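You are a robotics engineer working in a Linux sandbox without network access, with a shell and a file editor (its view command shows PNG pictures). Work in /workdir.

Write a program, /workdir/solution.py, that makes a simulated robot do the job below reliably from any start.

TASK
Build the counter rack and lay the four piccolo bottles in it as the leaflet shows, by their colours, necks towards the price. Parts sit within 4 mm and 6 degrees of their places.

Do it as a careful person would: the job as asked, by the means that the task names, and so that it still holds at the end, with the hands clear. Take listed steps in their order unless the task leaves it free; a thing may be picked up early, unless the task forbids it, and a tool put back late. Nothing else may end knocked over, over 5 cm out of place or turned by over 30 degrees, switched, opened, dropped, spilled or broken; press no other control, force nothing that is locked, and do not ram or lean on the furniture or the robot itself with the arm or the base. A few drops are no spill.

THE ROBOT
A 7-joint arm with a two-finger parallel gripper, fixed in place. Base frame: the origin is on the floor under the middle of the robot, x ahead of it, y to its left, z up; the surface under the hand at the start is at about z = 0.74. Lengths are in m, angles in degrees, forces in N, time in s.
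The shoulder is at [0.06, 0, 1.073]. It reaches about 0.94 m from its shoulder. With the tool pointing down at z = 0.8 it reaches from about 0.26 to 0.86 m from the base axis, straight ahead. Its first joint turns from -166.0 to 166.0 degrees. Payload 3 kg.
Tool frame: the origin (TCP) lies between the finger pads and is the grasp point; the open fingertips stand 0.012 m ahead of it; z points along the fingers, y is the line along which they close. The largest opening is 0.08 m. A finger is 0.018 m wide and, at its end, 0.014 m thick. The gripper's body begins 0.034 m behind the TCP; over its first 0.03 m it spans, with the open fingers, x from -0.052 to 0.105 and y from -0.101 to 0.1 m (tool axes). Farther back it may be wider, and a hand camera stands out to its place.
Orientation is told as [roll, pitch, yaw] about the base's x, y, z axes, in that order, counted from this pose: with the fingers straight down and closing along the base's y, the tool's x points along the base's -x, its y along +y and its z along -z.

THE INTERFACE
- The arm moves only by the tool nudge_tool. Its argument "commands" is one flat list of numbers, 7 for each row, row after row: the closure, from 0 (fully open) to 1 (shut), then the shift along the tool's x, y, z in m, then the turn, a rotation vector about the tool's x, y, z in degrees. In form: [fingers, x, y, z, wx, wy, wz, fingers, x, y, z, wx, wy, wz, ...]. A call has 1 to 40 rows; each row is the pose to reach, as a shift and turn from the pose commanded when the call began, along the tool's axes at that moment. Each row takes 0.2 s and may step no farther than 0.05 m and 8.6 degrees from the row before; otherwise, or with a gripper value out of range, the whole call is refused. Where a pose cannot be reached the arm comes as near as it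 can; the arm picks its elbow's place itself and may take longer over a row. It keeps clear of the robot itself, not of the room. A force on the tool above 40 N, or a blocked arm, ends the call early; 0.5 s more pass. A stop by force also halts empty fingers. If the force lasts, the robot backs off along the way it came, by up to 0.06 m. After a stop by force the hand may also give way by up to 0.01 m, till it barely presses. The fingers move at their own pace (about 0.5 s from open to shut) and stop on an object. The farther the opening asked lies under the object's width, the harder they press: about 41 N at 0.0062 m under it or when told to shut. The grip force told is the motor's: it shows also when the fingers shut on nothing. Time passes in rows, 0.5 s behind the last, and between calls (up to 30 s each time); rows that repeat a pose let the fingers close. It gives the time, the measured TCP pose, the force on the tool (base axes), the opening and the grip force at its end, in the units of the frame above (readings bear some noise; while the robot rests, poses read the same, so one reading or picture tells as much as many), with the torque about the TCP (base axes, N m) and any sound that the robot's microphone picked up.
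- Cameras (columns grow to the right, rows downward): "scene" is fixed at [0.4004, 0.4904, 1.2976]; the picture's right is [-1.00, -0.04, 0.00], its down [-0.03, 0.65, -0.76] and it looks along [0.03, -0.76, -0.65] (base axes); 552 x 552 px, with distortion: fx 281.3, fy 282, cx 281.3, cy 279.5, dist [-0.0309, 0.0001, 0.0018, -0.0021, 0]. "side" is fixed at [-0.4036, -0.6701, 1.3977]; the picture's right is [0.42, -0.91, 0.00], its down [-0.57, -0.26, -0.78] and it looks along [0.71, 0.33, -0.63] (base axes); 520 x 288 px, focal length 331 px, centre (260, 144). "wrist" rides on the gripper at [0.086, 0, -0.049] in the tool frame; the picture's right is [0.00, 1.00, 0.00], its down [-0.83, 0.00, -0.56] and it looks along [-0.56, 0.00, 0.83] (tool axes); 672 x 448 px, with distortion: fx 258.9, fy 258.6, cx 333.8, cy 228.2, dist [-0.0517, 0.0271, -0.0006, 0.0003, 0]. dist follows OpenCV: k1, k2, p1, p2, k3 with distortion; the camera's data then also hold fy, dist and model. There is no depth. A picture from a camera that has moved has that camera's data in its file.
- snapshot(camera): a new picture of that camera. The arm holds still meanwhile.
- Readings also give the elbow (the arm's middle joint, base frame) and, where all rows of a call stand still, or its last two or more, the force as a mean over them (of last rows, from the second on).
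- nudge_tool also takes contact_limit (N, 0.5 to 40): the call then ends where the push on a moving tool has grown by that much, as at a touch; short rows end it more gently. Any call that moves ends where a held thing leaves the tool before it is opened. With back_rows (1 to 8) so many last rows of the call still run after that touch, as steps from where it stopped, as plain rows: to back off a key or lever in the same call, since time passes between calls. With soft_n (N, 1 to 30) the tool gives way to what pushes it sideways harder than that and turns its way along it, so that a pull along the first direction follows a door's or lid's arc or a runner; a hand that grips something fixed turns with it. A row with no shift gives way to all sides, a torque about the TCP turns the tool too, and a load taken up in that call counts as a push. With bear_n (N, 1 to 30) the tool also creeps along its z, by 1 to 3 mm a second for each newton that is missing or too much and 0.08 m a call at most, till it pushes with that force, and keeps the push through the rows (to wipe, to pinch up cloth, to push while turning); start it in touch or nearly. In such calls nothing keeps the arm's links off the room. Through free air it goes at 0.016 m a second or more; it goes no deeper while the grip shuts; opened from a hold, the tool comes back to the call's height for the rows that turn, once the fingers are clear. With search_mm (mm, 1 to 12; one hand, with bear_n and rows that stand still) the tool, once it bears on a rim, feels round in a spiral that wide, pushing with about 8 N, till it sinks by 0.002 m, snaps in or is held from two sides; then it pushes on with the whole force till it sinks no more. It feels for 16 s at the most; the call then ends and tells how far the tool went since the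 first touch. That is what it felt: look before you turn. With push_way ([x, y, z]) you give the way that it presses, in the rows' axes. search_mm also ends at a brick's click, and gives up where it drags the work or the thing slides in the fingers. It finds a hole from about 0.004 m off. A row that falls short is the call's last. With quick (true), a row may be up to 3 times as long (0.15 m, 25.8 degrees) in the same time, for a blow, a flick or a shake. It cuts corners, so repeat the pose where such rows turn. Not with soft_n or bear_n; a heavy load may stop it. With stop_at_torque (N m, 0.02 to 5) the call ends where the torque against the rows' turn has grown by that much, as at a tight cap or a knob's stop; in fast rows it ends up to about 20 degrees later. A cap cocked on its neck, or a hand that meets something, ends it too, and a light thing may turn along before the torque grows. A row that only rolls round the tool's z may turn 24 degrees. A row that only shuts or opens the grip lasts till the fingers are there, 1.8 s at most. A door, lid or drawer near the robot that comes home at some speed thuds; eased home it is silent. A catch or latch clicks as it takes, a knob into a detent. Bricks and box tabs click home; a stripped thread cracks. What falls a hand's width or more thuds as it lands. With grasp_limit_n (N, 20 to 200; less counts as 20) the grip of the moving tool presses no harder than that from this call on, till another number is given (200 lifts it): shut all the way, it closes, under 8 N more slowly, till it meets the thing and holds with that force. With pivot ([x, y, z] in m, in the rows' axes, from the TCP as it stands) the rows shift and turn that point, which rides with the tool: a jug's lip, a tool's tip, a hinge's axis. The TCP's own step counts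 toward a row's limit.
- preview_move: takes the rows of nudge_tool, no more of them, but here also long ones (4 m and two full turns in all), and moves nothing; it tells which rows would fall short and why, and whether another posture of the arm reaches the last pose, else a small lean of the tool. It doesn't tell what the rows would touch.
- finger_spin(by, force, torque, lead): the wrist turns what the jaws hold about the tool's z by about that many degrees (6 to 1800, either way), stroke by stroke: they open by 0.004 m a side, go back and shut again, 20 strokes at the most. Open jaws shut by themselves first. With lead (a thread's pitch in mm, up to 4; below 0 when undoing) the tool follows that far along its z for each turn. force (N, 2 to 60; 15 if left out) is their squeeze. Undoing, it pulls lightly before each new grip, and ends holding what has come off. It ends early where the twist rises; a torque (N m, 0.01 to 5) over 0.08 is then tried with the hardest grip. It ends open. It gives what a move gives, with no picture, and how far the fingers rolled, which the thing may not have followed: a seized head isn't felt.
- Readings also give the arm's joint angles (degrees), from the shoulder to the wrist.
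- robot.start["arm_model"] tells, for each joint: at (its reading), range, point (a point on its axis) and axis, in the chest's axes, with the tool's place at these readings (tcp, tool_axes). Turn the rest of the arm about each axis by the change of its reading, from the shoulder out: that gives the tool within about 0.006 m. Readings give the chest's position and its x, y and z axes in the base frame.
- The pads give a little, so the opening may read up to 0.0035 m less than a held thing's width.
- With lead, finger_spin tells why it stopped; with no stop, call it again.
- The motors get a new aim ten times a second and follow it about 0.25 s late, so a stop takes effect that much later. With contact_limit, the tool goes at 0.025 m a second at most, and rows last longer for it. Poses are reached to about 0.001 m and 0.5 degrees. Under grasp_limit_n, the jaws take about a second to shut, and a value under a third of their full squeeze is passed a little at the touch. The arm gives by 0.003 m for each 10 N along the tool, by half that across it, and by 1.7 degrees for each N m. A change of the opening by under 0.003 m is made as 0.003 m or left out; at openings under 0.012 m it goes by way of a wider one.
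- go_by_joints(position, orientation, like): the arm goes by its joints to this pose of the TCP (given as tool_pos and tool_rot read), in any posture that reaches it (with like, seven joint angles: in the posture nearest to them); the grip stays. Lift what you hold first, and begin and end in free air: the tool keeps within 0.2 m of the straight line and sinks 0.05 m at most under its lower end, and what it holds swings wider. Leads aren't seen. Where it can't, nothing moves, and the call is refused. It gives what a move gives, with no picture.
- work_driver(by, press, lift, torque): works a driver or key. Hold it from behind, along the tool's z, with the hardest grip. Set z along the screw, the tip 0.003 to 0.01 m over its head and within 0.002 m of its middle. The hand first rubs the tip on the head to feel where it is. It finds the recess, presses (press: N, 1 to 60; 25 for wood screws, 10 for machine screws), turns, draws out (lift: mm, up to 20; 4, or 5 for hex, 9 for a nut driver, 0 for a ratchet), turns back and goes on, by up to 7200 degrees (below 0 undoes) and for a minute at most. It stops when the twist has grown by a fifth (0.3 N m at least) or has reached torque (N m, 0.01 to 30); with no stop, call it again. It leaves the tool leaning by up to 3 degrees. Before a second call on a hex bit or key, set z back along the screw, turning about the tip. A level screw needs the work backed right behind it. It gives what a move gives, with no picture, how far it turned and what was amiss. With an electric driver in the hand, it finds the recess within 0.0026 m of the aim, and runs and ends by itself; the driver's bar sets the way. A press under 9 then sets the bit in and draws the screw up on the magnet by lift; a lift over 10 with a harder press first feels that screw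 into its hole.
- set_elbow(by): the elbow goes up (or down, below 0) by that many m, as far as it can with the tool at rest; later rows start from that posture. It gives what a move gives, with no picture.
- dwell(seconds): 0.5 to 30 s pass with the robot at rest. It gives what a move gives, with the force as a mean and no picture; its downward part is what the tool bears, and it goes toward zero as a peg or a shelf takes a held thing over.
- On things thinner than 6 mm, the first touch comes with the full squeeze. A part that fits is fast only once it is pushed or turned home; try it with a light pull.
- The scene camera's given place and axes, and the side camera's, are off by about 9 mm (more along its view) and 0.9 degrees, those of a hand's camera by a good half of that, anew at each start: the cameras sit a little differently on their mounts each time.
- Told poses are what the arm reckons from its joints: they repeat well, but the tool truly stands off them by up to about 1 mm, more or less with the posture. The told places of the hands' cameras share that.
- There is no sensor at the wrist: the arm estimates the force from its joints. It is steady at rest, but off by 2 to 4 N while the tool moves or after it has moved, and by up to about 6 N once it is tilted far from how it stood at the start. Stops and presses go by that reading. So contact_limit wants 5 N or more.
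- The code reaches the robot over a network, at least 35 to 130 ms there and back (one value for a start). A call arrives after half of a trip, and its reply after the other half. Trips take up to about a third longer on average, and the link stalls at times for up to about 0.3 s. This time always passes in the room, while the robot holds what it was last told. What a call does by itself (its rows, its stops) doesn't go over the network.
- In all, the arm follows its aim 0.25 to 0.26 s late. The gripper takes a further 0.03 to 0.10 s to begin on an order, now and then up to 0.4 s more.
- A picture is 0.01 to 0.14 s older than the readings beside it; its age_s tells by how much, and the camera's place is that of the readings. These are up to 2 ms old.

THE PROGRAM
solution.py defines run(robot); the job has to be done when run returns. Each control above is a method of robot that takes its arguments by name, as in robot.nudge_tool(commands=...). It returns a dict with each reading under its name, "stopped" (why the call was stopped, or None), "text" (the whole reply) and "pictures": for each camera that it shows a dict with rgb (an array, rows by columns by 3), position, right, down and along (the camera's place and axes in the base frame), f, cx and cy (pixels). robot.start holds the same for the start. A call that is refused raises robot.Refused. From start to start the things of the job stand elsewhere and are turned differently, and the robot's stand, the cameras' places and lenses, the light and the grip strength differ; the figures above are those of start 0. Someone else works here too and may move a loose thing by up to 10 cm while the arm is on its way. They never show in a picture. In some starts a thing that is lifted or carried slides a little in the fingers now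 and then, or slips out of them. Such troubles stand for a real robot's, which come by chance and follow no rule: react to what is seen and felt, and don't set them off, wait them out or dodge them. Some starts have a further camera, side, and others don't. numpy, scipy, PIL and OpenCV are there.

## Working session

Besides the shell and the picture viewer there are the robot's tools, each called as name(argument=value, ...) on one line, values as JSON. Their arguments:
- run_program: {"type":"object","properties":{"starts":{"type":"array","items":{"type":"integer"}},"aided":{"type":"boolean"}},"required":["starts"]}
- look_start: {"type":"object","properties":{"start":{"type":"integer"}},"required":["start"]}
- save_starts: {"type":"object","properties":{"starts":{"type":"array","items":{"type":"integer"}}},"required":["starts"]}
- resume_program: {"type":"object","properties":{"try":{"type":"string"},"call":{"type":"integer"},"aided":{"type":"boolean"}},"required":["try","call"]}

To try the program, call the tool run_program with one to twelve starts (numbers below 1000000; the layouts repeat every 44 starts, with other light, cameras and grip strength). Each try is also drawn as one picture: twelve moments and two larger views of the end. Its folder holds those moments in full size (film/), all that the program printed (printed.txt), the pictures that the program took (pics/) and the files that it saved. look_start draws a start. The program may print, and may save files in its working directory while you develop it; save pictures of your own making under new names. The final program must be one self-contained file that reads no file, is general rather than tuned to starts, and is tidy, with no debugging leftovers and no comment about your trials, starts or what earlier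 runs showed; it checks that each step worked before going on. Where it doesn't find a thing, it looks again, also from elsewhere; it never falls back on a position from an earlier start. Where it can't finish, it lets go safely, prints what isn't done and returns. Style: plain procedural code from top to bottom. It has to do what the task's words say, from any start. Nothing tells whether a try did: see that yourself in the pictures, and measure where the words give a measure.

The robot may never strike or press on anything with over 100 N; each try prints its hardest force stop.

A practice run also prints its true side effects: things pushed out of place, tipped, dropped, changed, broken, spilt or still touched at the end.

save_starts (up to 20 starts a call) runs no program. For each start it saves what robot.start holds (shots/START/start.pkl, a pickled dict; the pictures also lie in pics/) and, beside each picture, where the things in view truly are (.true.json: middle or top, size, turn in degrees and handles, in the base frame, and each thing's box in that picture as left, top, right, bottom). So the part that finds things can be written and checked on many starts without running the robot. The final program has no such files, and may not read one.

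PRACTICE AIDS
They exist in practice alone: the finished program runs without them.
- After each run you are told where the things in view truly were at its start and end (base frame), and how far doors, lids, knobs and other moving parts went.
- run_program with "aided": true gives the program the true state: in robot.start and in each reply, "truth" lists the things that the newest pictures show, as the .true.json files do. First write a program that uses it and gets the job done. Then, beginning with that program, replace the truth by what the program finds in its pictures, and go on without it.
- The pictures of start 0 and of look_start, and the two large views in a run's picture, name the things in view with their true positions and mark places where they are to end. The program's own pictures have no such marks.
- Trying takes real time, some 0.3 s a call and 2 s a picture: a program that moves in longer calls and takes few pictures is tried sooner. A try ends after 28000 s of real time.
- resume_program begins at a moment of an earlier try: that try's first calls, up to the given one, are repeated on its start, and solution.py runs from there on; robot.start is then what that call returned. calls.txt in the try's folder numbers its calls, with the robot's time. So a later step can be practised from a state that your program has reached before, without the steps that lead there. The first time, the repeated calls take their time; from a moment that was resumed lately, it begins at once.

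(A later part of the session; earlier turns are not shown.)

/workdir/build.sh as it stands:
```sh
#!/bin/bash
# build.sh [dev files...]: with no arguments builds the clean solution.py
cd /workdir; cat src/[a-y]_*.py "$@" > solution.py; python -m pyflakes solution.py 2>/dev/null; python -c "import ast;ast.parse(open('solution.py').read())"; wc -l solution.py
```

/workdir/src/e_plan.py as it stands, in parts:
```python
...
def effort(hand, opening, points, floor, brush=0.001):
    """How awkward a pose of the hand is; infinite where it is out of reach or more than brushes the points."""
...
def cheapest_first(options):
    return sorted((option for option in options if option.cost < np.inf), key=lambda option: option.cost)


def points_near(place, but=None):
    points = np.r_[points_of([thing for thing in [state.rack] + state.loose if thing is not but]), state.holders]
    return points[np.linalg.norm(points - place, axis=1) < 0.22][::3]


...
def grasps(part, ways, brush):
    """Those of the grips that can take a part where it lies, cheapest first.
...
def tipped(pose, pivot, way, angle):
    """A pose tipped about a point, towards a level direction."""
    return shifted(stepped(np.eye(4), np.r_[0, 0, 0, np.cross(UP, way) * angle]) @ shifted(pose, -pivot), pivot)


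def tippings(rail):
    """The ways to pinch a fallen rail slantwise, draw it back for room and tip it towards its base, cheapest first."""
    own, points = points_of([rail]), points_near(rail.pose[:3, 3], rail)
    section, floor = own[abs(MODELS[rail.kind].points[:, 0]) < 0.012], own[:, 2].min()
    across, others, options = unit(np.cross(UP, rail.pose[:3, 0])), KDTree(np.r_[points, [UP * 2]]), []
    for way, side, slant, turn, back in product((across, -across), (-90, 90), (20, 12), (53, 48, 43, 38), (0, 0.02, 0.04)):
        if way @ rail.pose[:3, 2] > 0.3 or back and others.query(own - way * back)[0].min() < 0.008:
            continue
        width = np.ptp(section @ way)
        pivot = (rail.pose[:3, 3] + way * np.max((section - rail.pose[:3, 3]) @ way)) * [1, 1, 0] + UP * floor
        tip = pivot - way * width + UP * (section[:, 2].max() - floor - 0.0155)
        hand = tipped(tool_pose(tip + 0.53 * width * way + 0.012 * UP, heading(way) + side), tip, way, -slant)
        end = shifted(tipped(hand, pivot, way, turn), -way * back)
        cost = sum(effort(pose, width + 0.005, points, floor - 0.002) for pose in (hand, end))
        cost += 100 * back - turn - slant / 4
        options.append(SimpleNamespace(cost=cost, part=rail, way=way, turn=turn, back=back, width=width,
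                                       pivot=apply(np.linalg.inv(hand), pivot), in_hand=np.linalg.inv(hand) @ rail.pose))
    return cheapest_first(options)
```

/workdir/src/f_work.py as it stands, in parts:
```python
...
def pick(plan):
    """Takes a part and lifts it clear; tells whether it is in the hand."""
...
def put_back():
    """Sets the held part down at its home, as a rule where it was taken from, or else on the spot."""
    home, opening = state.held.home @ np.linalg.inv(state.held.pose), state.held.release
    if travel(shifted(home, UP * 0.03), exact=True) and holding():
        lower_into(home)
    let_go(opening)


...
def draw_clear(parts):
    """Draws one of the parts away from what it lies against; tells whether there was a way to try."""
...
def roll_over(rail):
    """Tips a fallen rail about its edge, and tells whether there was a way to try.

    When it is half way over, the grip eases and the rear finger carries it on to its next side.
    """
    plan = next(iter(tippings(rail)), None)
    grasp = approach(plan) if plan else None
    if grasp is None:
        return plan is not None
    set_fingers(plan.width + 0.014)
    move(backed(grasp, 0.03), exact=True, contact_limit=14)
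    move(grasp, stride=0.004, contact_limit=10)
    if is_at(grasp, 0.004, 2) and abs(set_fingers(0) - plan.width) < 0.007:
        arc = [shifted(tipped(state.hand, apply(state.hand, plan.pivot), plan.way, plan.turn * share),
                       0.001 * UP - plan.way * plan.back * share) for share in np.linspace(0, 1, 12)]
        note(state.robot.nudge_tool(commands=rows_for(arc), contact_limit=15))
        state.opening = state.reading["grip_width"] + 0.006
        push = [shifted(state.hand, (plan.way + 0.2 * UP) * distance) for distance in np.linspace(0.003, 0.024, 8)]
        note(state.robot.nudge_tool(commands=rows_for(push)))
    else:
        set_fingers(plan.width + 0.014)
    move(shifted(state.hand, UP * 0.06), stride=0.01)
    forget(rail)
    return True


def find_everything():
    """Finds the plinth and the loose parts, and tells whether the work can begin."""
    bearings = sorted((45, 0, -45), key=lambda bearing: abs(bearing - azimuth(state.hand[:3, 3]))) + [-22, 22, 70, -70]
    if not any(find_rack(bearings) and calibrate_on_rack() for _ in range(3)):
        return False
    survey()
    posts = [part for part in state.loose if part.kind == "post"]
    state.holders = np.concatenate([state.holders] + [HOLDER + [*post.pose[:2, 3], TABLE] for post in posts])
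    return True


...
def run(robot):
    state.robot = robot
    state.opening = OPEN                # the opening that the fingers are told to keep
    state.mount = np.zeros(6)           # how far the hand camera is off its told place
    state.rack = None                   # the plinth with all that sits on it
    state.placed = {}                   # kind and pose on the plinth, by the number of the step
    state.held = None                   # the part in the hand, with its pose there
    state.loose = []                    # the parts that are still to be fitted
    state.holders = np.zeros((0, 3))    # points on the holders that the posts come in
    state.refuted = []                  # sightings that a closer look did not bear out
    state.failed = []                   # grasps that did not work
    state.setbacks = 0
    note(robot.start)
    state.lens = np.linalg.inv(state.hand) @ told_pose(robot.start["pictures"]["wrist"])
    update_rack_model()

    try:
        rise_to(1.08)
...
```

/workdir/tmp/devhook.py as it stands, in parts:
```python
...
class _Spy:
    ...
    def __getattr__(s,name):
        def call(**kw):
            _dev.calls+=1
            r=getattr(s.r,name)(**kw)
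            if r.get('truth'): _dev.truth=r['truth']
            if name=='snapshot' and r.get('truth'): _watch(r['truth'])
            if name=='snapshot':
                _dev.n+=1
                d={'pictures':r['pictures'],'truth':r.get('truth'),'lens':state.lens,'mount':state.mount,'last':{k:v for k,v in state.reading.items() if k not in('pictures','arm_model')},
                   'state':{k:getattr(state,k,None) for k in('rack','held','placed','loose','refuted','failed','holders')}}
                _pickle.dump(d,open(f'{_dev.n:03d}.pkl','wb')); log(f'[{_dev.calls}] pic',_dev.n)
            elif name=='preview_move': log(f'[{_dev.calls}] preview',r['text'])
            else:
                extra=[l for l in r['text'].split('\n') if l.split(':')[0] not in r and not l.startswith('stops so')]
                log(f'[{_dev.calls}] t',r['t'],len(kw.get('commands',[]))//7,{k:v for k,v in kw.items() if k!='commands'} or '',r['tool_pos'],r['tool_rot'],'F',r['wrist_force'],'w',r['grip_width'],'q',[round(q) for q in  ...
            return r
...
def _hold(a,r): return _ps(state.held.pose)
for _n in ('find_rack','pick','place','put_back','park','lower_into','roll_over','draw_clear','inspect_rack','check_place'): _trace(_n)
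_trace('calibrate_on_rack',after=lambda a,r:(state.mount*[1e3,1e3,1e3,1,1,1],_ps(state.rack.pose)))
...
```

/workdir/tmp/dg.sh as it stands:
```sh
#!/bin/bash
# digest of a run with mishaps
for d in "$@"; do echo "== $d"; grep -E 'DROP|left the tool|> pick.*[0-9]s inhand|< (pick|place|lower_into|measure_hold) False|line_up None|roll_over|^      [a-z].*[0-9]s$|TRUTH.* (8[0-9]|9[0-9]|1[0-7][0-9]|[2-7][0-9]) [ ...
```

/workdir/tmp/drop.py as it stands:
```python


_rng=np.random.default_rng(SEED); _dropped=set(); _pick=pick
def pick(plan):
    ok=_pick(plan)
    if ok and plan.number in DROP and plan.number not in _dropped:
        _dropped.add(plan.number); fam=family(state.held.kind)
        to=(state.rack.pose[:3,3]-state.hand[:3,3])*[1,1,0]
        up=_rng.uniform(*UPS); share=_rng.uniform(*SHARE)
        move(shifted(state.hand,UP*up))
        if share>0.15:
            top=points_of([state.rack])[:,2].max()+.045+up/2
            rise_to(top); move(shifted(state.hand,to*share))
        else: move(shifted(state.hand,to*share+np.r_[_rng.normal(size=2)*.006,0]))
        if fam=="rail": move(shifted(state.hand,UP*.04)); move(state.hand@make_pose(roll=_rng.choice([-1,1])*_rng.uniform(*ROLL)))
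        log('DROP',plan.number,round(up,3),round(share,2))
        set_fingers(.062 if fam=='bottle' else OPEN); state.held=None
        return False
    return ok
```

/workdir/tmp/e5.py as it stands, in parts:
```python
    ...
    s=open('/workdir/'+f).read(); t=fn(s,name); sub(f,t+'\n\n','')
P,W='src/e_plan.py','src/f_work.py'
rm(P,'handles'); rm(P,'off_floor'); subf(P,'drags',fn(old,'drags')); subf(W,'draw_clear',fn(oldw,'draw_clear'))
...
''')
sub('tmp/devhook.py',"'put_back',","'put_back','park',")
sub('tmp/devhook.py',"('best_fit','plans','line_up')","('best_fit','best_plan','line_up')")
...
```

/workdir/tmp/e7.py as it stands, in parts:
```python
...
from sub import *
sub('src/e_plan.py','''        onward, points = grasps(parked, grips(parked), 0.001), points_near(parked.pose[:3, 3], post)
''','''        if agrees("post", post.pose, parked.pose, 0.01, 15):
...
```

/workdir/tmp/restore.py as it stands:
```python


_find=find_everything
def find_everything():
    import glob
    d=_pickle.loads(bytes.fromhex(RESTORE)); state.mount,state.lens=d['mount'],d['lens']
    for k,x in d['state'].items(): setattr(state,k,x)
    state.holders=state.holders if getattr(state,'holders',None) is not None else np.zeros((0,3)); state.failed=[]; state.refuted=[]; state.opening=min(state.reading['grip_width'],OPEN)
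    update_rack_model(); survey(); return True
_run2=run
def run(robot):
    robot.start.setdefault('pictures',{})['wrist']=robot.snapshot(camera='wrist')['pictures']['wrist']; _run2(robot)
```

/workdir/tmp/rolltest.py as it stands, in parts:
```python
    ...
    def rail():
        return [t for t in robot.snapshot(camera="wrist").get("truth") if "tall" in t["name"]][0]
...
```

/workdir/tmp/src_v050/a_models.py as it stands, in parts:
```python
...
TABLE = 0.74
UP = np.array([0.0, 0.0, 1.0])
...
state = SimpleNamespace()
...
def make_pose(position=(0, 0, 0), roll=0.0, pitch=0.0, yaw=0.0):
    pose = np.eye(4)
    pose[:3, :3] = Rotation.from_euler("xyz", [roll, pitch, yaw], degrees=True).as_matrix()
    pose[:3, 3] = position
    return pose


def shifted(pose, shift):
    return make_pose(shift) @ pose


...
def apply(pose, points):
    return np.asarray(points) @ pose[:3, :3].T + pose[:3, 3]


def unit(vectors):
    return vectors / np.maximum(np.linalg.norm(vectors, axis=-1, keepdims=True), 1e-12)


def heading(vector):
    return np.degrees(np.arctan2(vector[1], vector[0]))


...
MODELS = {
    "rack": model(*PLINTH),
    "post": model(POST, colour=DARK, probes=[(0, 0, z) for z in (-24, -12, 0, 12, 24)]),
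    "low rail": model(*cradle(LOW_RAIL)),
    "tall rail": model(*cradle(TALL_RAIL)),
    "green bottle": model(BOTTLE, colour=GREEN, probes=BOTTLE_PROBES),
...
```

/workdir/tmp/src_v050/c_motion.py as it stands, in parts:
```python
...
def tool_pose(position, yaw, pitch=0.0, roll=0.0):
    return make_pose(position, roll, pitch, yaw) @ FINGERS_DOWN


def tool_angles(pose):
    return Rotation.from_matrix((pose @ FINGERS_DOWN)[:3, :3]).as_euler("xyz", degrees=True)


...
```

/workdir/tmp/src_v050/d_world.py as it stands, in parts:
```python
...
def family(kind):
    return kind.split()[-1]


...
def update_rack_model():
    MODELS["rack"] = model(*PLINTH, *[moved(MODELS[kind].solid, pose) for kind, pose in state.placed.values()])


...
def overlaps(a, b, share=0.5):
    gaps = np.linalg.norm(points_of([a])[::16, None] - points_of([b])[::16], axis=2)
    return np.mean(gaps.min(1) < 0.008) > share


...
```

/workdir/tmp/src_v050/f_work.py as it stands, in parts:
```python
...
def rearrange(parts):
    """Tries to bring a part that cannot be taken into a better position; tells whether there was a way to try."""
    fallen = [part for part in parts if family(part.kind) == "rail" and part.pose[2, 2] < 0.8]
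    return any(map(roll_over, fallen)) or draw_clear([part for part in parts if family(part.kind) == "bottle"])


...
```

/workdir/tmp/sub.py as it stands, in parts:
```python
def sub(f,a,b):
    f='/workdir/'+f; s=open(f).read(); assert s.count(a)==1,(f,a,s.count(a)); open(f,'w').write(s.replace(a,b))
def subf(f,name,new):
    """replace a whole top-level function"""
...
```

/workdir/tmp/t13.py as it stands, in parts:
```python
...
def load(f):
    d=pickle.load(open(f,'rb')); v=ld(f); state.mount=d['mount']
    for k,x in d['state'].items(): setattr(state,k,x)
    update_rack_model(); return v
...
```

View /workdir/tmp/a.png

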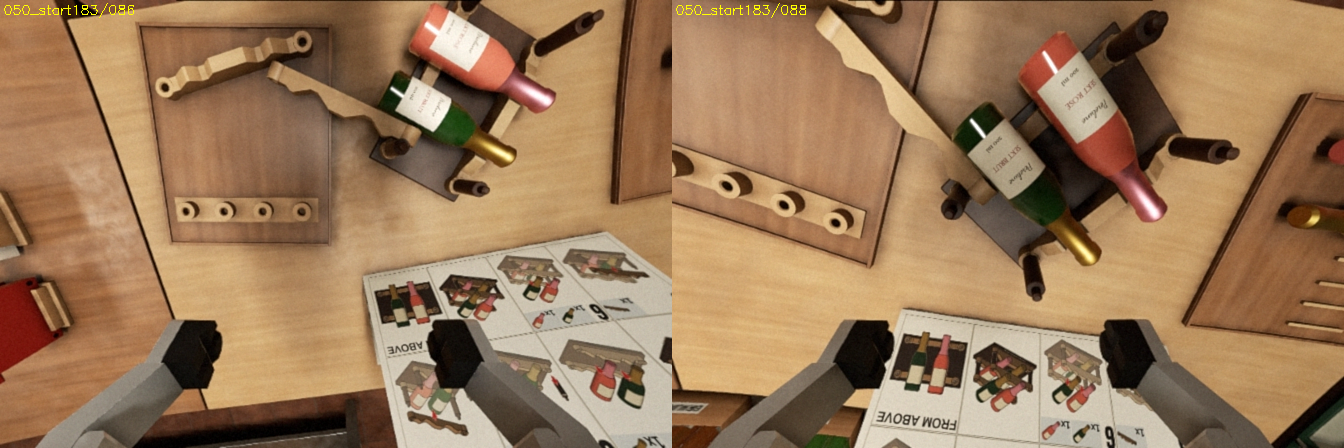

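```bash
cd /workdir; export OMP_NUM_THREADS=1; cp tmp/src_v050/* src/; cat > tmp/e8.py <<'E'
import sys; sys.path.insert(0,'tmp')
from sub import *
subf('src/e_plan.py','tippings','''
def tippings(rail, pose):
    """The ways to pinch a rail that lies in a pose slantwise, draw it back and tip it towards its base, cheapest first."""
    own, points = apply(pose, MODELS[rail.kind].points), points_near(pose[:3, 3], rail)
    section, floor = own[abs(MODELS[rail.kind].points[:, 0]) < 0.012], own[:, 2].min()
    across, others, options = unit(np.cross(UP, pose[:3, 0])), KDTree(np.r_[points, [UP * 2]]), []
    for way, side, slant, turn, back in product((across, -across), (-90, 90), (20, 12), (53, 48, 43, 38), (0, 0.02, 0.04)):
        if way @ pose[:3, 2] > 0.3 or back and others.query(own - way * back)[0].min() < 0.008:
            continue
        width = np.ptp(section @ way)
        pivot = (pose[:3, 3] + way * np.max((section - pose[:3, 3]) @ way)) * [1, 1, 0] + UP * floor
        tip = pivot - way * width + UP * (section[:, 2].max() - floor - 0.0155)
        hand = tipped(tool_pose(tip + 0.53 * width * way + 0.012 * UP, heading(way) + side), tip, way, -slant)
        end = shifted(tipped(hand, pivot, way, turn), -way * back)
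        cost = sum(effort(stage, width + 0.005, points, floor - 0.002) for stage in (hand, end))
        cost += 100 * back - turn - slant / 4
        options.append(SimpleNamespace(cost=cost, part=rail, way=way, turn=turn, back=back, width=width,
                                       pivot=apply(np.linalg.inv(hand), pivot), in_hand=np.linalg.inv(hand) @ pose))
    return cheapest_first(options)


def removals(rail):
    """The ways to carry a rail on its side back to where the rails were laid out, to be tipped there, cheapest first."""
    height, up = 0.026 if rail.kind == "low rail" else 0.038, np.sign(rail.pose[2, 1])
    ways = grasps(rail, [(0, make_pose(UP * height / 2, 90 * up) @ make_pose(pitch=lean, yaw=side), height)
                         for side, lean in product((0, 180), (0, -15, 15))], 0.001)
    options = []
    for home, turn, aside in product(state.homes if ways else [], (0, 180), (0, -0.02, 0.02)):
        pose = home @ make_pose(yaw=turn) @ make_pose((0, aside + up * height / 2, 0.013), 90 * up)
        onward, points = tippings(rail, pose), points_near(pose[:3, 3], rail)
        if onward and not any(overlaps(SimpleNamespace(kind=rail.kind, pose=pose), other, 0)
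                              for other in state.loose if other is not rail):
            for way in ways:
                cost = way.cost + effort(pose @ np.linalg.inv(way.in_hand), way.opening, points, TABLE) + onward[0].cost
                options.append(SimpleNamespace(**{**vars(way), "cost": cost}, home=pose))
    return cheapest_first(options)
''')
sub('src/f_work.py','next(iter(tippings(rail)), None)','next(iter(tippings(rail, rail.pose)), None)')
sub('src/f_work.py','''def find_everything():''','''def carry_clear(rail):
    """Carries a fallen rail to where there is room to tip it, and tells whether there was a way to try."""
    plan = next(iter(removals(rail)), None)
    if plan and pick(plan):
        state.held.home = rail.pose = plan.home
        put_back()
        state.loose.append(rail)
    return plan is not None


def find_everything():''')
sub('src/f_work.py','''    posts = [part for part in state.loose if part.kind == "post"]
''','''    state.homes = [part.pose for part in state.loose if family(part.kind) == "rail" and not part.stray]
    posts = [part for part in state.loose if part.kind == "post"]
''')
sub('src/f_work.py','''    return any(map(roll_over, fallen)) or draw_clear([part for part in parts if family(part.kind) == "bottle"])
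''','''    bottles = [part for part in parts if family(part.kind) == "bottle"]
    return any(map(roll_over, fallen)) or any(map(carry_clear, fallen)) or draw_clear(bottles)
''')
sub('src/f_work.py','''    state.refuted = [] ''','''    state.homes = []                    # where the rails were laid out
    state.refuted = [] ''')
sub('tmp/devhook.py',"'failed','holders')","'failed','holders','homes')")
sub('tmp/devhook.py',"'roll_over','draw_clear'","'roll_over','carry_clear','draw_clear'")
E
python tmp/e8.py; cat > tmp/t24.py <<'E'
import sys; sys.path.insert(0,'tmp')
from h import *
d=pickle.load(open(sys.argv[1],'rb')); state.mount,state.lens=d['mount'],d['lens']
for k,x in d['state'].items(): setattr(state,k,x)
state.homes=[make_pose((.531,-.221,.747),yaw=-100),make_pose((.443,-.206,.747),yaw=-100)]
update_rack_model()
for p in state.loose:
    if family(p.kind)=='rail':
        t=time.time(); o=removals(p); print(p.kind,p.pose[:3,3],len(o),time.time()-t)
        for x in o[:4]: print(round(x.cost,1),x.home[:3,3],x.opening,tool_angles(x.home@np.linalg.inv(x.in_hand)))
E
python tmp/t24.py runs/050_start183/087.pkl; echo '
_find3=find_everything
def find_everything():
    state.homes=[make_pose((.531,-.221,.747),yaw=-100),make_pose((.443,-.206,.747),yaw=-100)]; return _find3()' > tmp/homes.py;  ./build.sh tmp/devhook.py tmp/restore.py tmp/rest_data.py tmp/homes.py
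```

```text
tall rail [ 0.419 -0.204  0.747] 0 0.0016620159149169922
low rail [ 0.485 -0.058  0.776] 10 1.8748371601104736
-30.6 [ 0.538 -0.222  0.76 ] 0.044 [-0.  0. 80.]
-29.6 [ 0.538 -0.222  0.76 ] 0.034999999999999996 [-0.  0. 80.]
-26.3 [ 0.538 -0.222  0.76 ] 0.044 [   0.   15. -100.]
-25.9 [ 0.563 -0.227  0.76 ] 0.044 [  -0.    0. -100.]
1489 solution.py
```

```bash
cd /workdir; python - <<'E'
import sys; sys.path.insert(0,'tmp')
from sub import *
sub('src/f_work.py',' == "rail" and not part.stray]',' == "rail"]')
E
./build.sh tmp/devhook.py tmp/restore.py tmp/rest_data.py tmp/homes.py
```

```text
1489 solution.py
```

resume_program(try="050_start183", call=331, aided=true)

```text
start 183: the program ran to its end; ended at 1188 s after 199 calls; force stops 0; side effects: none; picture: runs/051_start183/film.png
truly, at the start (base frame, m): rack plinth middle [0.517, 0.099, 0.767], turned 144.0 degrees; rack post middle [0.635, -0.148, 0.798], turned -100.0 degrees; rack post middle [0.625, -0.207, 0.798], turned -100.0 degrees; rack post middle [0.615, -0.266, 0.798], turned -100.0 degrees; rack post middle [0.605, -0.325, 0.798], turned -100.0 degrees; low cradle rail middle [0.531, -0.221, 0.762], turned -100.0 degrees; tall cradle rail middle [0.443, -0.206, 0.768], turned -100.0 degrees; piccolo bottle middle [0.502, 0.478, 0.775], turned 4.0 degrees; piccolo bottle middle [0.429, 0.473, 0.775], turned 4.0 degrees; piccolo bottle middle [0.576, 0.483, 0.775], turned 4.0 degrees; piccolo bottle middle [0.65, 0.489, 0.775], turned 4.0 degrees
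truly, at the end (base frame, m): rack plinth middle [0.517, 0.1, 0.767], turned 144.0 degrees; rack post middle [0.631, 0.088, 0.807], turned -91.0 degrees; rack post middle [0.565, -0.005, 0.807], turned -69.0 degrees; rack post middle [0.469, 0.204, 0.807], turned -49.0 degrees; rack post middle [0.403, 0.111, 0.807], turned -118.0 degrees; low cradle rail middle [0.484, 0.054, 0.849], turned -36.0 degrees; tall cradle rail middle [0.55, 0.146, 0.855], turned -36.0 degrees; piccolo bottle middle [0.482, 0.119, 0.876], turned 144.0 degrees; piccolo bottle middle [0.548, 0.074, 0.876], turned 144.0 degrees; piccolo bottle middle [0.483, 0.121, 0.796], turned 144.0 degrees; piccolo bottle middle [0.546, 0.072, 0.796], turned 144.0 degrees; leaflet middle [0.855, 0.143, 0.873], turned -88.0 degrees; parts board middle [0.521, -0.22, 0.754], turned -100.0 degrees
placed 10 pics 43 cpu 35 err 2 1 1 2 1 1 1 1 1 1
```

```bash
cd /workdir; N=30 tmp/dg.sh runs/051_start183; cat > tmp/cfg.py <<'E'

SEED=int(time.time()*1000)%100000 if (time:=__import__('time')) else 0
DROP={6,7}; UPS=(.0,.08); SHARE=(0,.8); ROLL=(0,12)
E
./build.sh tmp/devhook.py tmp/cfg.py tmp/drop.py
```

```text
== runs/051_start183
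      low rail(485.2 -58.1 776.4 | 91.5 -9.3 55.1) m+0.06/350s
 < best_plan None  
 > roll_over low rail(485.2 -58.1 776.4 | 91.5 -9.3 55.1) m+0.06/350s
 < roll_over False 
  > put_back
  < put_back None 
  TRUTH low cradle rail [0.55, -0.224, 0.762] -100.0 90 168
      low rail(537.5 -221.7 760.0 | 89.7 0.0 79.6) m+0.30/156s
 < best_plan None  
 > roll_over low rail(537.5 -221.7 760.0 | 89.7 0.0 79.6) m+0.30/156s
 < roll_over True 
  TRUTH low cradle rail [0.558, -0.227, 0.762] -100.0 90 9
      low rail(546.6 -224.2 759.4 | 80.1 -0.0 79.8) m+0.17/448s
 < best_plan None  
 > roll_over low rail(546.6 -224.2 759.4 | 80.1 -0.0 79.8) m+0.17/448s
 < roll_over True 
1493 solution.py
```

run_program(starts=[190,191,192,193,194,195,196,197], aided=true)

```text
start 190: the program ran to its end; ended at 1496 s after 544 calls; force stops 5, the hardest at 44 N; side effects: none; picture: runs/052_start190/film.png
truly, at the start (base frame, m): rack plinth middle [0.448, 0.37, 0.767], turned -12.0 degrees; rack post middle [0.698, 0.292, 0.798], turned -44.0 degrees; rack post middle [0.741, 0.25, 0.798], turned -44.0 degrees; rack post middle [0.784, 0.208, 0.798], turned -44.0 degrees; rack post middle [0.827, 0.166, 0.798], turned -44.0 degrees; low cradle rail middle [0.699, 0.165, 0.762], turned -44.0 degrees; tall cradle rail middle [0.612, 0.115, 0.768], turned -76.0 degrees; piccolo bottle middle [0.147, 0.605, 0.775], turned 53.0 degrees; piccolo bottle middle [0.103, 0.545, 0.775], turned 53.0 degrees; piccolo bottle middle [0.192, 0.664, 0.775], turned 53.0 degrees; piccolo bottle middle [0.236, 0.723, 0.775], turned 53.0 degrees; leaflet middle [0.605, 0.653, 0.873], turned -45.0 degrees; parts board middle [0.17, 0.632, 0.747], turned -37.0 degrees
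truly, at the end (base frame, m): rack plinth middle [0.448, 0.369, 0.767], turned -12.0 degrees; rack post middle [0.528, 0.355, 0.78], turned -31.0 degrees; rack post middle [0.363, 0.446, 0.807], turned -61.0 degrees; rack post middle [0.533, 0.292, 0.807], turned -14.0 degrees; rack post middle [0.338, 0.336, 0.807], turned -9.0 degrees; low cradle rail middle [0.575, 0.326, 0.785], turned -77.0 degrees; tall cradle rail middle [0.612, 0.115, 0.768], turned -76.0 degrees; piccolo bottle middle [0.41, 0.382, 0.796], turned -12.0 degrees; piccolo bottle middle [0.488, 0.364, 0.796], turned -12.0 degrees; piccolo bottle middle [0.192, 0.664, 0.775], turned 53.0 degrees; piccolo bottle middle [0.237, 0.723, 0.775], turned 53.0 degrees
Not done: step 4, a post.
Not done: step 7, a low rail.
Not done: step 8, a tall rail.
Not done: step 9, a pink bottle.
Not done: step 10, a green bottle.
placed 5 pics 170 cpu 719 err 1 1 1 63 2 1 99 99 80 80

start 191: the program ran to its end; ended at 736 s after 407 calls; force stops 0; side effects: none; picture: runs/052_start191/film.png
truly, at the start (base frame, m): rack plinth middle [0.374, 0.396, 0.767], turned 125.0 degrees; rack post middle [0.614, 0.265, 0.798], turned -50.0 degrees; rack post middle [0.653, 0.219, 0.798], turned -50.0 degrees; rack post middle [0.692, 0.173, 0.798], turned -50.0 degrees; rack post middle [0.731, 0.128, 0.798], turned -50.0 degrees; low cradle rail middle [0.604, 0.138, 0.762], turned -50.0 degrees; tall cradle rail middle [0.535, 0.08, 0.768], turned -50.0 degrees; piccolo bottle middle [0.11, 0.574, 0.775], turned 53.0 degrees; piccolo bottle middle [0.066, 0.514, 0.775], turned 53.0 degrees; piccolo bottle middle [0.154, 0.633, 0.775], turned 53.0 degrees; piccolo bottle middle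 [0.198, 0.693, 0.775], turned 53.0 degrees; parts board middle [0.133, 0.601, 0.747], turned -37.0 degrees; leaflet middle [0.641, 0.579, 0.873], turned -34.0 degrees
truly, at the end (base frame, m): rack plinth middle [0.362, 0.393, 0.767], turned 121.0 degrees; rack post middle [0.36, 0.508, 0.807], turned 1.0 degrees; rack post middle [0.462, 0.336, 0.807], turned -9.0 degrees; rack post middle [0.263, 0.451, 0.807], turned 25.0 degrees; rack post middle [0.364, 0.278, 0.807], turned 0.0 degrees; low cradle rail middle [0.314, 0.365, 0.849], turned 120.0 degrees; tall cradle rail middle [0.404, 0.22, 0.767], turned -83.0 degrees; piccolo bottle middle [0.11, 0.574, 0.775], turned 53.0 degrees; piccolo bottle middle [0.066, 0.515, 0.775], turned 53.0 degrees; piccolo bottle middle [0.339, 0.426, 0.796], turned 121.0 degrees; piccolo bottle middle [0.381, 0.358, 0.796], turned 121.0 degrees; parts board middle [0.596, 0.131, 0.754], turned -50.0 degrees
Not done: step 8, a tall rail.
Not done: step 9, a pink bottle.
Not done: step 10, a green bottle.
placed 7 pics 103 cpu 120 err 2 1 1 2 1 1 2 99 80 80

start 192: the program ran to its end; ended at 1064 s after 501 calls; force stops 1, the hardest at 40 N; side effects: none; picture: runs/052_start192/film.png
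truly, at the start (base frame, m): rack plinth middle [0.415, 0.39, 0.767], turned -161.0 degrees; rack post middle [0.655, 0.271, 0.798], turned -38.0 degrees; rack post middle [0.703, 0.234, 0.798], turned -38.0 degrees; rack post middle [0.751, 0.198, 0.798], turned -38.0 degrees; rack post middle [0.798, 0.161, 0.798], turned -38.0 degrees; low cradle rail middle [0.672, 0.145, 0.762], turned -38.0 degrees; tall cradle rail middle [0.617, 0.073, 0.768], turned -38.0 degrees; piccolo bottle middle [0.141, 0.613, 0.775], turned 37.0 degrees; piccolo bottle middle [0.082, 0.568, 0.775], turned 37.0 degrees; piccolo bottle middle [0.2, 0.657, 0.775], turned 37.0 degrees; piccolo bottle middle [0.259, 0.702, 0.775], turned 37.0 degrees; leaflet middle [0.599, 0.682, 0.873], turned -35.0 degrees; parts board middle [0.17, 0.633, 0.747], turned -53.0 degrees
truly, at the end (base frame, m): rack plinth middle [0.415, 0.39, 0.767], turned -161.0 degrees; rack post middle [0.49, 0.476, 0.807], turned 3.0 degrees; rack post middle [0.528, 0.369, 0.807], turned -7.0 degrees; rack post middle [0.339, 0.303, 0.807], turned -19.0 degrees; rack post middle [0.301, 0.411, 0.807], turned 10.0 degrees; low cradle rail middle [0.434, 0.337, 0.849], turned 19.0 degrees; tall cradle rail middle [0.543, 0.186, 0.762], turned -35.0 degrees; piccolo bottle middle [0.141, 0.613, 0.775], turned 37.0 degrees; piccolo bottle middle [0.082, 0.568, 0.775], turned 37.0 degrees; piccolo bottle middle [0.378, 0.373, 0.796], turned -161.0 degrees; piccolo bottle middle [0.454, 0.399, 0.796], turned -161.0 degrees; parts board middle [0.665, 0.136, 0.754], turned -37.0 degrees
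Not done: step 8, a tall rail.
Not done: step 9, a pink bottle.
Not done: step 10, a green bottle.
placed 7 pics 126 cpu 339 err 0 1 0 1 1 1 1 99 80 80

start 193: the program ran to its end; ended at 650 s after 409 calls; force stops 0; side effects: none; picture: runs/052_start193/film.png
truly, at the start (base frame, m): rack plinth middle [0.319, 0.401, 0.767], turned -15.0 degrees; rack post middle [0.589, 0.31, 0.798], turned -50.0 degrees; rack post middle [0.627, 0.264, 0.798], turned -50.0 degrees; rack post middle [0.666, 0.218, 0.798], turned -50.0 degrees; rack post middle [0.704, 0.172, 0.798], turned -50.0 degrees; low cradle rail middle [0.577, 0.184, 0.762], turned -50.0 degrees; tall cradle rail middle [0.508, 0.126, 0.768], turned -50.0 degrees; piccolo bottle middle [0.054, 0.638, 0.775], turned 48.0 degrees; piccolo bottle middle [0.004, 0.583, 0.775], turned 48.0 degrees; piccolo bottle middle [0.103, 0.693, 0.775], turned 48.0 degrees; piccolo bottle middle [0.153, 0.747, 0.775], turned 48.0 degrees; parts board middle [0.079, 0.663, 0.747], turned -42.0 degrees
truly, at the end (base frame, m): rack plinth middle [0.319, 0.401, 0.767], turned -15.0 degrees; rack post middle [0.43, 0.429, 0.807], turned -66.0 degrees; rack post middle [0.401, 0.32, 0.807], turned -14.0 degrees; rack post middle [0.238, 0.483, 0.807], turned 18.0 degrees; rack post middle [0.207, 0.372, 0.807], turned -6.0 degrees; low cradle rail middle [0.334, 0.455, 0.849], turned -15.0 degrees; tall cradle rail middle [0.304, 0.346, 0.855], turned 164.0 degrees; piccolo bottle middle [0.281, 0.414, 0.796], turned -15.0 degrees; piccolo bottle middle [0.359, 0.394, 0.796], turned -15.0 degrees; piccolo bottle middle [0.282, 0.416, 0.876], turned -15.0 degrees; piccolo bottle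 middle [0.359, 0.394, 0.876], turned -15.0 degrees; leaflet middle [0.508, 0.7, 0.873], turned -37.0 degrees; parts board middle [0.57, 0.177, 0.754], turned -50.0 degrees
placed 10 pics 94 cpu 71 err 1 1 1 1 1 0 1 0 1 1

start 194: the program ran to its end; ended at 883 s after 464 calls; force stops 0; side effects: none; picture: runs/052_start194/film.png
truly, at the start (base frame, m): rack plinth middle [0.498, 0.118, 0.767], turned 24.0 degrees; rack post middle [0.619, -0.087, 0.798], turned -83.0 degrees; rack post middle [0.627, -0.146, 0.798], turned -83.0 degrees; rack post middle [0.634, -0.206, 0.798], turned -83.0 degrees; rack post middle [0.642, -0.265, 0.798], turned -83.0 degrees; low cradle rail middle [0.541, -0.187, 0.762], turned -83.0 degrees; tall cradle rail middle [0.452, -0.198, 0.768], turned -83.0 degrees; piccolo bottle middle [0.483, 0.421, 0.775], turned 5.0 degrees; piccolo bottle middle [0.409, 0.414, 0.775], turned 5.0 degrees; piccolo bottle middle [0.557, 0.427, 0.775], turned 5.0 degrees; piccolo bottle middle [0.63, 0.434, 0.775], turned 5.0 degrees; parts board middle [0.518, 0.422, 0.747], turned -85.0 degrees
truly, at the end (base frame, m): rack plinth middle [0.575, 0.154, 0.767], turned 46.0 degrees; rack post middle [0.686, 0.185, 0.807], turned -12.0 degrees; rack post middle [0.603, 0.265, 0.807], turned 9.0 degrees; rack post middle [0.545, 0.042, 0.807], turned -33.0 degrees; rack post middle [0.464, 0.122, 0.807], turned -13.0 degrees; low cradle rail middle [0.686, 0.055, 0.786], turned -48.0 degrees; tall cradle rail middle [0.607, -0.116, 0.768], turned -81.0 degrees; piccolo bottle middle [0.546, 0.126, 0.796], turned 46.0 degrees; piccolo bottle middle [0.602, 0.183, 0.796], turned 46.0 degrees; piccolo bottle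 middle [0.557, 0.428, 0.775], turned 5.0 degrees; piccolo bottle middle [0.63, 0.435, 0.775], turned 5.0 degrees; parts board middle [0.69, -0.1, 0.754], turned -80.0 degrees
Not done: step 7, a low rail.
Not done: step 8, a tall rail.
Not done: step 9, a pink bottle.
Not done: step 10, a green bottle.
placed 6 pics 112 cpu 228 err 3 3 1 1 2 1 99 99 80 80

start 195: the program ran to its end; ended at 514 s after 348 calls; force stops 0; side effects: none; picture: runs/052_start195/film.png
truly, at the start (base frame, m): rack plinth middle [0.332, 0.37, 0.767], turned -134.0 degrees; rack post middle [0.576, 0.316, 0.798], turned -54.0 degrees; rack post middle [0.61, 0.267, 0.798], turned -54.0 degrees; rack post middle [0.645, 0.219, 0.798], turned -54.0 degrees; rack post middle [0.68, 0.17, 0.798], turned -54.0 degrees; low cradle rail middle [0.564, 0.206, 0.762], turned 106.0 degrees; tall cradle rail middle [0.482, 0.138, 0.768], turned -54.0 degrees; piccolo bottle middle [0.119, 0.554, 0.775], turned 41.0 degrees; piccolo bottle middle [0.063, 0.505, 0.775], turned 41.0 degrees; piccolo bottle middle [0.175, 0.602, 0.775], turned 41.0 degrees; piccolo bottle middle [0.231, 0.651, 0.775], turned 41.0 degrees; parts board middle [0.547, 0.185, 0.754], turned -54.0 degrees
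truly, at the end (base frame, m): rack plinth middle [0.332, 0.37, 0.767], turned -134.0 degrees; rack post middle [0.443, 0.403, 0.807], turned -55.0 degrees; rack post middle [0.361, 0.481, 0.807], turned -4.0 degrees; rack post middle [0.222, 0.338, 0.807], turned 16.0 degrees; rack post middle [0.304, 0.259, 0.807], turned -37.0 degrees; low cradle rail middle [0.373, 0.331, 0.849], turned 46.0 degrees; tall cradle rail middle [0.291, 0.41, 0.855], turned 46.0 degrees; piccolo bottle middle [0.307, 0.339, 0.876], turned -134.0 degrees; piccolo bottle middle [0.363, 0.397, 0.876], turned -134.0 degrees; piccolo bottle middle [0.307, 0.339, 0.796], turned -134.0 degrees; piccolo bottle middle [0.363, 0.396, 0.796], turned -134.0 degrees; parts board middle [0.547, 0.185, 0.754], turned -54.0 degrees; leaflet middle [0.463, 0.719, 0.873], turned -35.0 degrees
placed 10 pics 77 cpu 39 err 0 1 1 1 1 1 1 0 1 1

start 196: the program ran to its end; ended at 527 s after 352 calls; force stops 0; side effects: none; picture: runs/052_start196/film.png
truly, at the start (base frame, m): rack plinth middle [0.347, 0.368, 0.767], turned -35.0 degrees; rack post middle [0.587, 0.282, 0.798], turned -35.0 degrees; rack post middle [0.636, 0.247, 0.798], turned -35.0 degrees; rack post middle [0.685, 0.213, 0.798], turned -35.0 degrees; rack post middle [0.734, 0.178, 0.798], turned -35.0 degrees; low cradle rail middle [0.619, 0.198, 0.762], turned 151.0 degrees; tall cradle rail middle [0.57, 0.085, 0.768], turned 151.0 degrees; piccolo bottle middle [0.108, 0.584, 0.775], turned 54.0 degrees; piccolo bottle middle [0.064, 0.525, 0.775], turned 54.0 degrees; piccolo bottle middle [0.151, 0.644, 0.775], turned 54.0 degrees; piccolo bottle middle [0.195, 0.704, 0.775], turned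 54.0 degrees; parts board middle [0.603, 0.148, 0.754], turned -35.0 degrees; leaflet middle [0.616, 0.604, 0.873], turned -41.0 degrees
truly, at the end (base frame, m): rack plinth middle [0.347, 0.368, 0.767], turned -35.0 degrees; rack post middle [0.462, 0.357, 0.807], turned 52.0 degrees; rack post middle [0.397, 0.264, 0.807], turned -3.0 degrees; rack post middle [0.299, 0.472, 0.807], turned 60.0 degrees; rack post middle [0.233, 0.379, 0.807], turned 5.0 degrees; low cradle rail middle [0.38, 0.415, 0.849], turned -35.0 degrees; tall cradle rail middle [0.315, 0.322, 0.855], turned -35.0 degrees; piccolo bottle middle [0.382, 0.348, 0.876], turned -35.0 degrees; piccolo bottle middle [0.317, 0.395, 0.876], turned -35.0 degrees; piccolo bottle middle [0.382, 0.348, 0.796], turned -35.0 degrees; piccolo bottle middle [0.317, 0.394, 0.796], turned -35.0 degrees; leaflet middle [0.616, 0.604, 0.873], turned -41.0 degrees; parts board middle [0.603, 0.148, 0.754], turned -35.0 degrees
placed 10 pics 78 cpu 39 err 1 0 1 1 1 1 0 1 1 0

start 197: the program ran to its end; ended at 415 s after 271 calls; force stops 0; side effects: none; picture: runs/052_start197/film.png
truly, at the start (base frame, m): rack plinth middle [0.511, 0.382, 0.767], turned 52.0 degrees; rack post middle [0.722, 0.285, 0.798], turned -46.0 degrees; rack post middle [0.764, 0.242, 0.798], turned -46.0 degrees; rack post middle [0.806, 0.199, 0.798], turned -46.0 degrees; rack post middle [0.848, 0.156, 0.798], turned -46.0 degrees; low cradle rail middle [0.707, 0.182, 0.762], turned -71.0 degrees; tall cradle rail middle [0.656, 0.095, 0.768], turned -46.0 degrees; piccolo bottle middle [0.242, 0.62, 0.775], turned 47.0 degrees; piccolo bottle middle [0.192, 0.565, 0.775], turned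 47.0 degrees; piccolo bottle middle [0.293, 0.674, 0.775], turned 47.0 degrees; piccolo bottle middle [0.343, 0.728, 0.775], turned 47.0 degrees; parts board middle [0.268, 0.644, 0.747], turned -43.0 degrees
truly, at the end (base frame, m): rack plinth middle [0.511, 0.382, 0.767], turned 52.0 degrees; rack post middle [0.617, 0.425, 0.807], turned -2.0 degrees; rack post middle [0.495, 0.268, 0.807], turned -43.0 degrees; rack post middle [0.528, 0.495, 0.807], turned -8.0 degrees; rack post middle [0.405, 0.337, 0.807], turned -20.0 degrees; low cradle rail middle [0.731, 0.199, 0.764], turned -68.0 degrees; tall cradle rail middle [0.656, 0.095, 0.768], turned -46.0 degrees; piccolo bottle middle [0.484, 0.352, 0.796], turned 52.0 degrees; piccolo bottle middle [0.533, 0.415, 0.796], turned 52.0 degrees; piccolo bottle middle [0.293, 0.674, 0.775], turned 47.0 degrees; piccolo bottle middle [0.343, 0.728, 0.775], turned 47.0 degrees; parts board middle [0.713, 0.151, 0.754], turned -46.0 degrees
Not done: step 7, a low rail.
Not done: step 8, a tall rail.
Not done: step 9, a pink bottle.
Not done: step 10, a green bottle.
placed 6 pics 73 cpu 73 err 1 1 1 1 1 1 99 99 80 80
```

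```bash
cd /workdir; N=24 tmp/dg.sh runs/052_start191 runs/052_start192 runs/052_start194 runs/052_start197 | grep -v find_rack
```

```text
== runs/052_start191
  [56] the held thing left the tool; the commanded pose is now the measured one 
 < pick False 
 DROP 6 0.019 0.18
 DROP 7 0.009 0.53
  TRUTH tall cradle rail [0.464, 0.239, 0.765] -57.0 90 174
      tall rail(448.4 229.0 764.9 | 87.4 -2.0 122.7) m+0.19/346s
 < best_plan None  
 > roll_over tall rail(448.4 229.0 764.9 | 87.4 -2.0 122.7) m+0.19/346s
 < roll_over True 
  TRUTH tall cradle rail [0.427, 0.222, 0.765] -81.0 90 41
      tall rail(408.2 218.8 765.3 | 89.4 -1.7 99.4) m+0.19/481s
 < best_plan None  
 > roll_over tall rail(408.2 218.8 765.3 | 89.4 -1.7 99.4) m+0.19/481s
 < roll_over True 
  TRUTH tall cradle rail [0.423, 0.222, 0.765] -80.0 90 4
      tall rail(406.0 218.9 763.6 | 82.8 -1.6 100.1) m+0.18/419s
 < best_plan None  
 > roll_over tall rail(406.0 218.9 763.6 | 82.8 -1.6 100.1) m+0.18/419s
 < roll_over True 
  TRUTH tall cradle rail [0.404, 0.22, 0.767] -83.0 99 19
== runs/052_start192
 DROP 6 0.055 0.53
  TRUTH low cradle rail [0.542, 0.272, 0.806] -39.0 25 182
      low rail(536.6 273.9 794.6 | 6.0 -23.8 141.0) m+0.10/614s
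 > pick plan -35.0 #6 o0.036 low rail(536.6 273.9 794.6 | 6.0 -23.8 141.0) m+0.10/614s inhand(-0.0 0.0 17.0 | 180.0 0.0 -0.0)
  [229] the held thing left the tool; the commanded pose is now the measured one 
 < pick False 
  TRUTH low cradle rail [0.539, 0.272, 0.807] -39.0 24 3
      low rail(180.5 342.7 780.8 | 89.7 10.4 -44.9) m-0.10/313s
 < best_plan None  
 > roll_over low rail(180.5 342.7 780.8 | 89.7 10.4 -44.9) m-0.10/313s
 < roll_over True 
      low rail(595.6 77.1 772.7 | 96.8 7.4 142.6) m-0.08/302s
 < best_plan None  
 > roll_over low rail(595.6 77.1 772.7 | 96.8 7.4 142.6) m-0.08/302s
 < roll_over False 
 < best_plan None  
      low rail(533.9 274.2 796.0 | 2.0 -24.5 140.8) m+0.05/736s
 > pick plan -35.1 #6 o0.036 low rail(533.9 274.2 796.0 | 2.0 -24.5 140.8) m+0.05/736s inhand(0.0 0.0 17.0 | 180.0 0.0 -0.0)
 DROP 7 0.05 0.38
  TRUTH tall cradle rail [0.582, 0.242, 0.762] -35.0 90 173
      tall rail(570.6 226.4 762.6 | 90.5 -0.2 145.1) m+0.17/455s
 < best_plan None  
== runs/052_start194
 DROP 6 0.062 0.61
  TRUTH low cradle rail [0.556, -0.013, 0.785] -73.0 88 175
      low rail(567.8 -9.7 784.9 | 88.9 13.7 -72.7) m+0.14/465s
 < best_plan None  
 > roll_over low rail(567.8 -9.7 784.9 | 88.9 13.7 -72.7) m+0.14/465s
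 < roll_over True 
  TRUTH low cradle rail [0.573, -0.01, 0.784] -61.0 91 17
      low rail(584.1 -4.5 785.1 | 91.1 13.3 -60.8) m+0.14/457s
 < best_plan None  
 > roll_over low rail(584.1 -4.5 785.1 | 91.1 13.3 -60.8) m+0.14/457s
 < roll_over True 
  TRUTH low cradle rail [0.589, -0.004, 0.786] -56.0 104 17
      low rail(599.7 1.8 789.4 | 103.5 13.2 -56.0) m+0.17/447s
 < best_plan None  
 > roll_over low rail(599.7 1.8 789.4 | 103.5 13.2 -56.0) m+0.17/447s
 < roll_over True 
  TRUTH low cradle rail [0.605, 0.006, 0.786] -59.0 90 19
      low rail(615.9 11.8 786.1 | 90.0 12.2 -59.6) m+0.14/456s
 < best_plan None  
 > roll_over low rail(615.9 11.8 786.1 | 90.0 12.2 -59.6) m+0.14/456s
== runs/052_start197
 DROP 6 0.008 0.03
  TRUTH low cradle rail [0.731, 0.199, 0.764] -68.0 90 29
      low rail(718.3 194.8 763.6 | 91.7 -0.8 111.8) m+0.08/456s
 < best_plan None  
 > roll_over low rail(718.3 194.8 763.6 | 91.7 -0.8 111.8) m+0.08/456s
 < roll_over False 
 < best_plan None  
      low rail(718.3 194.6 763.4 | 91.6 -0.5 111.7) m+0.14/156s
 < best_plan None  
 > roll_over low rail(718.3 194.6 763.4 | 91.6 -0.5 111.7) m+0.14/156s
 < roll_over False 
 < best_plan None  
      low rail(718.7 195.2 763.5 | 91.5 -0.4 111.6) m+0.13/156s
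 < best_plan None  
 > roll_over low rail(718.7 195.2 763.5 | 91.5 -0.4 111.6) m+0.13/156s
 < roll_over False 
 < best_plan None  
      low rail(718.4 195.2 763.6 | 91.4 -0.4 111.7) m+0.12/156s
 < best_plan None  
 > roll_over low rail(718.4 195.2 763.6 | 91.4 -0.4 111.7) m+0.12/156s
 < roll_over False 
 < best_plan None  
```

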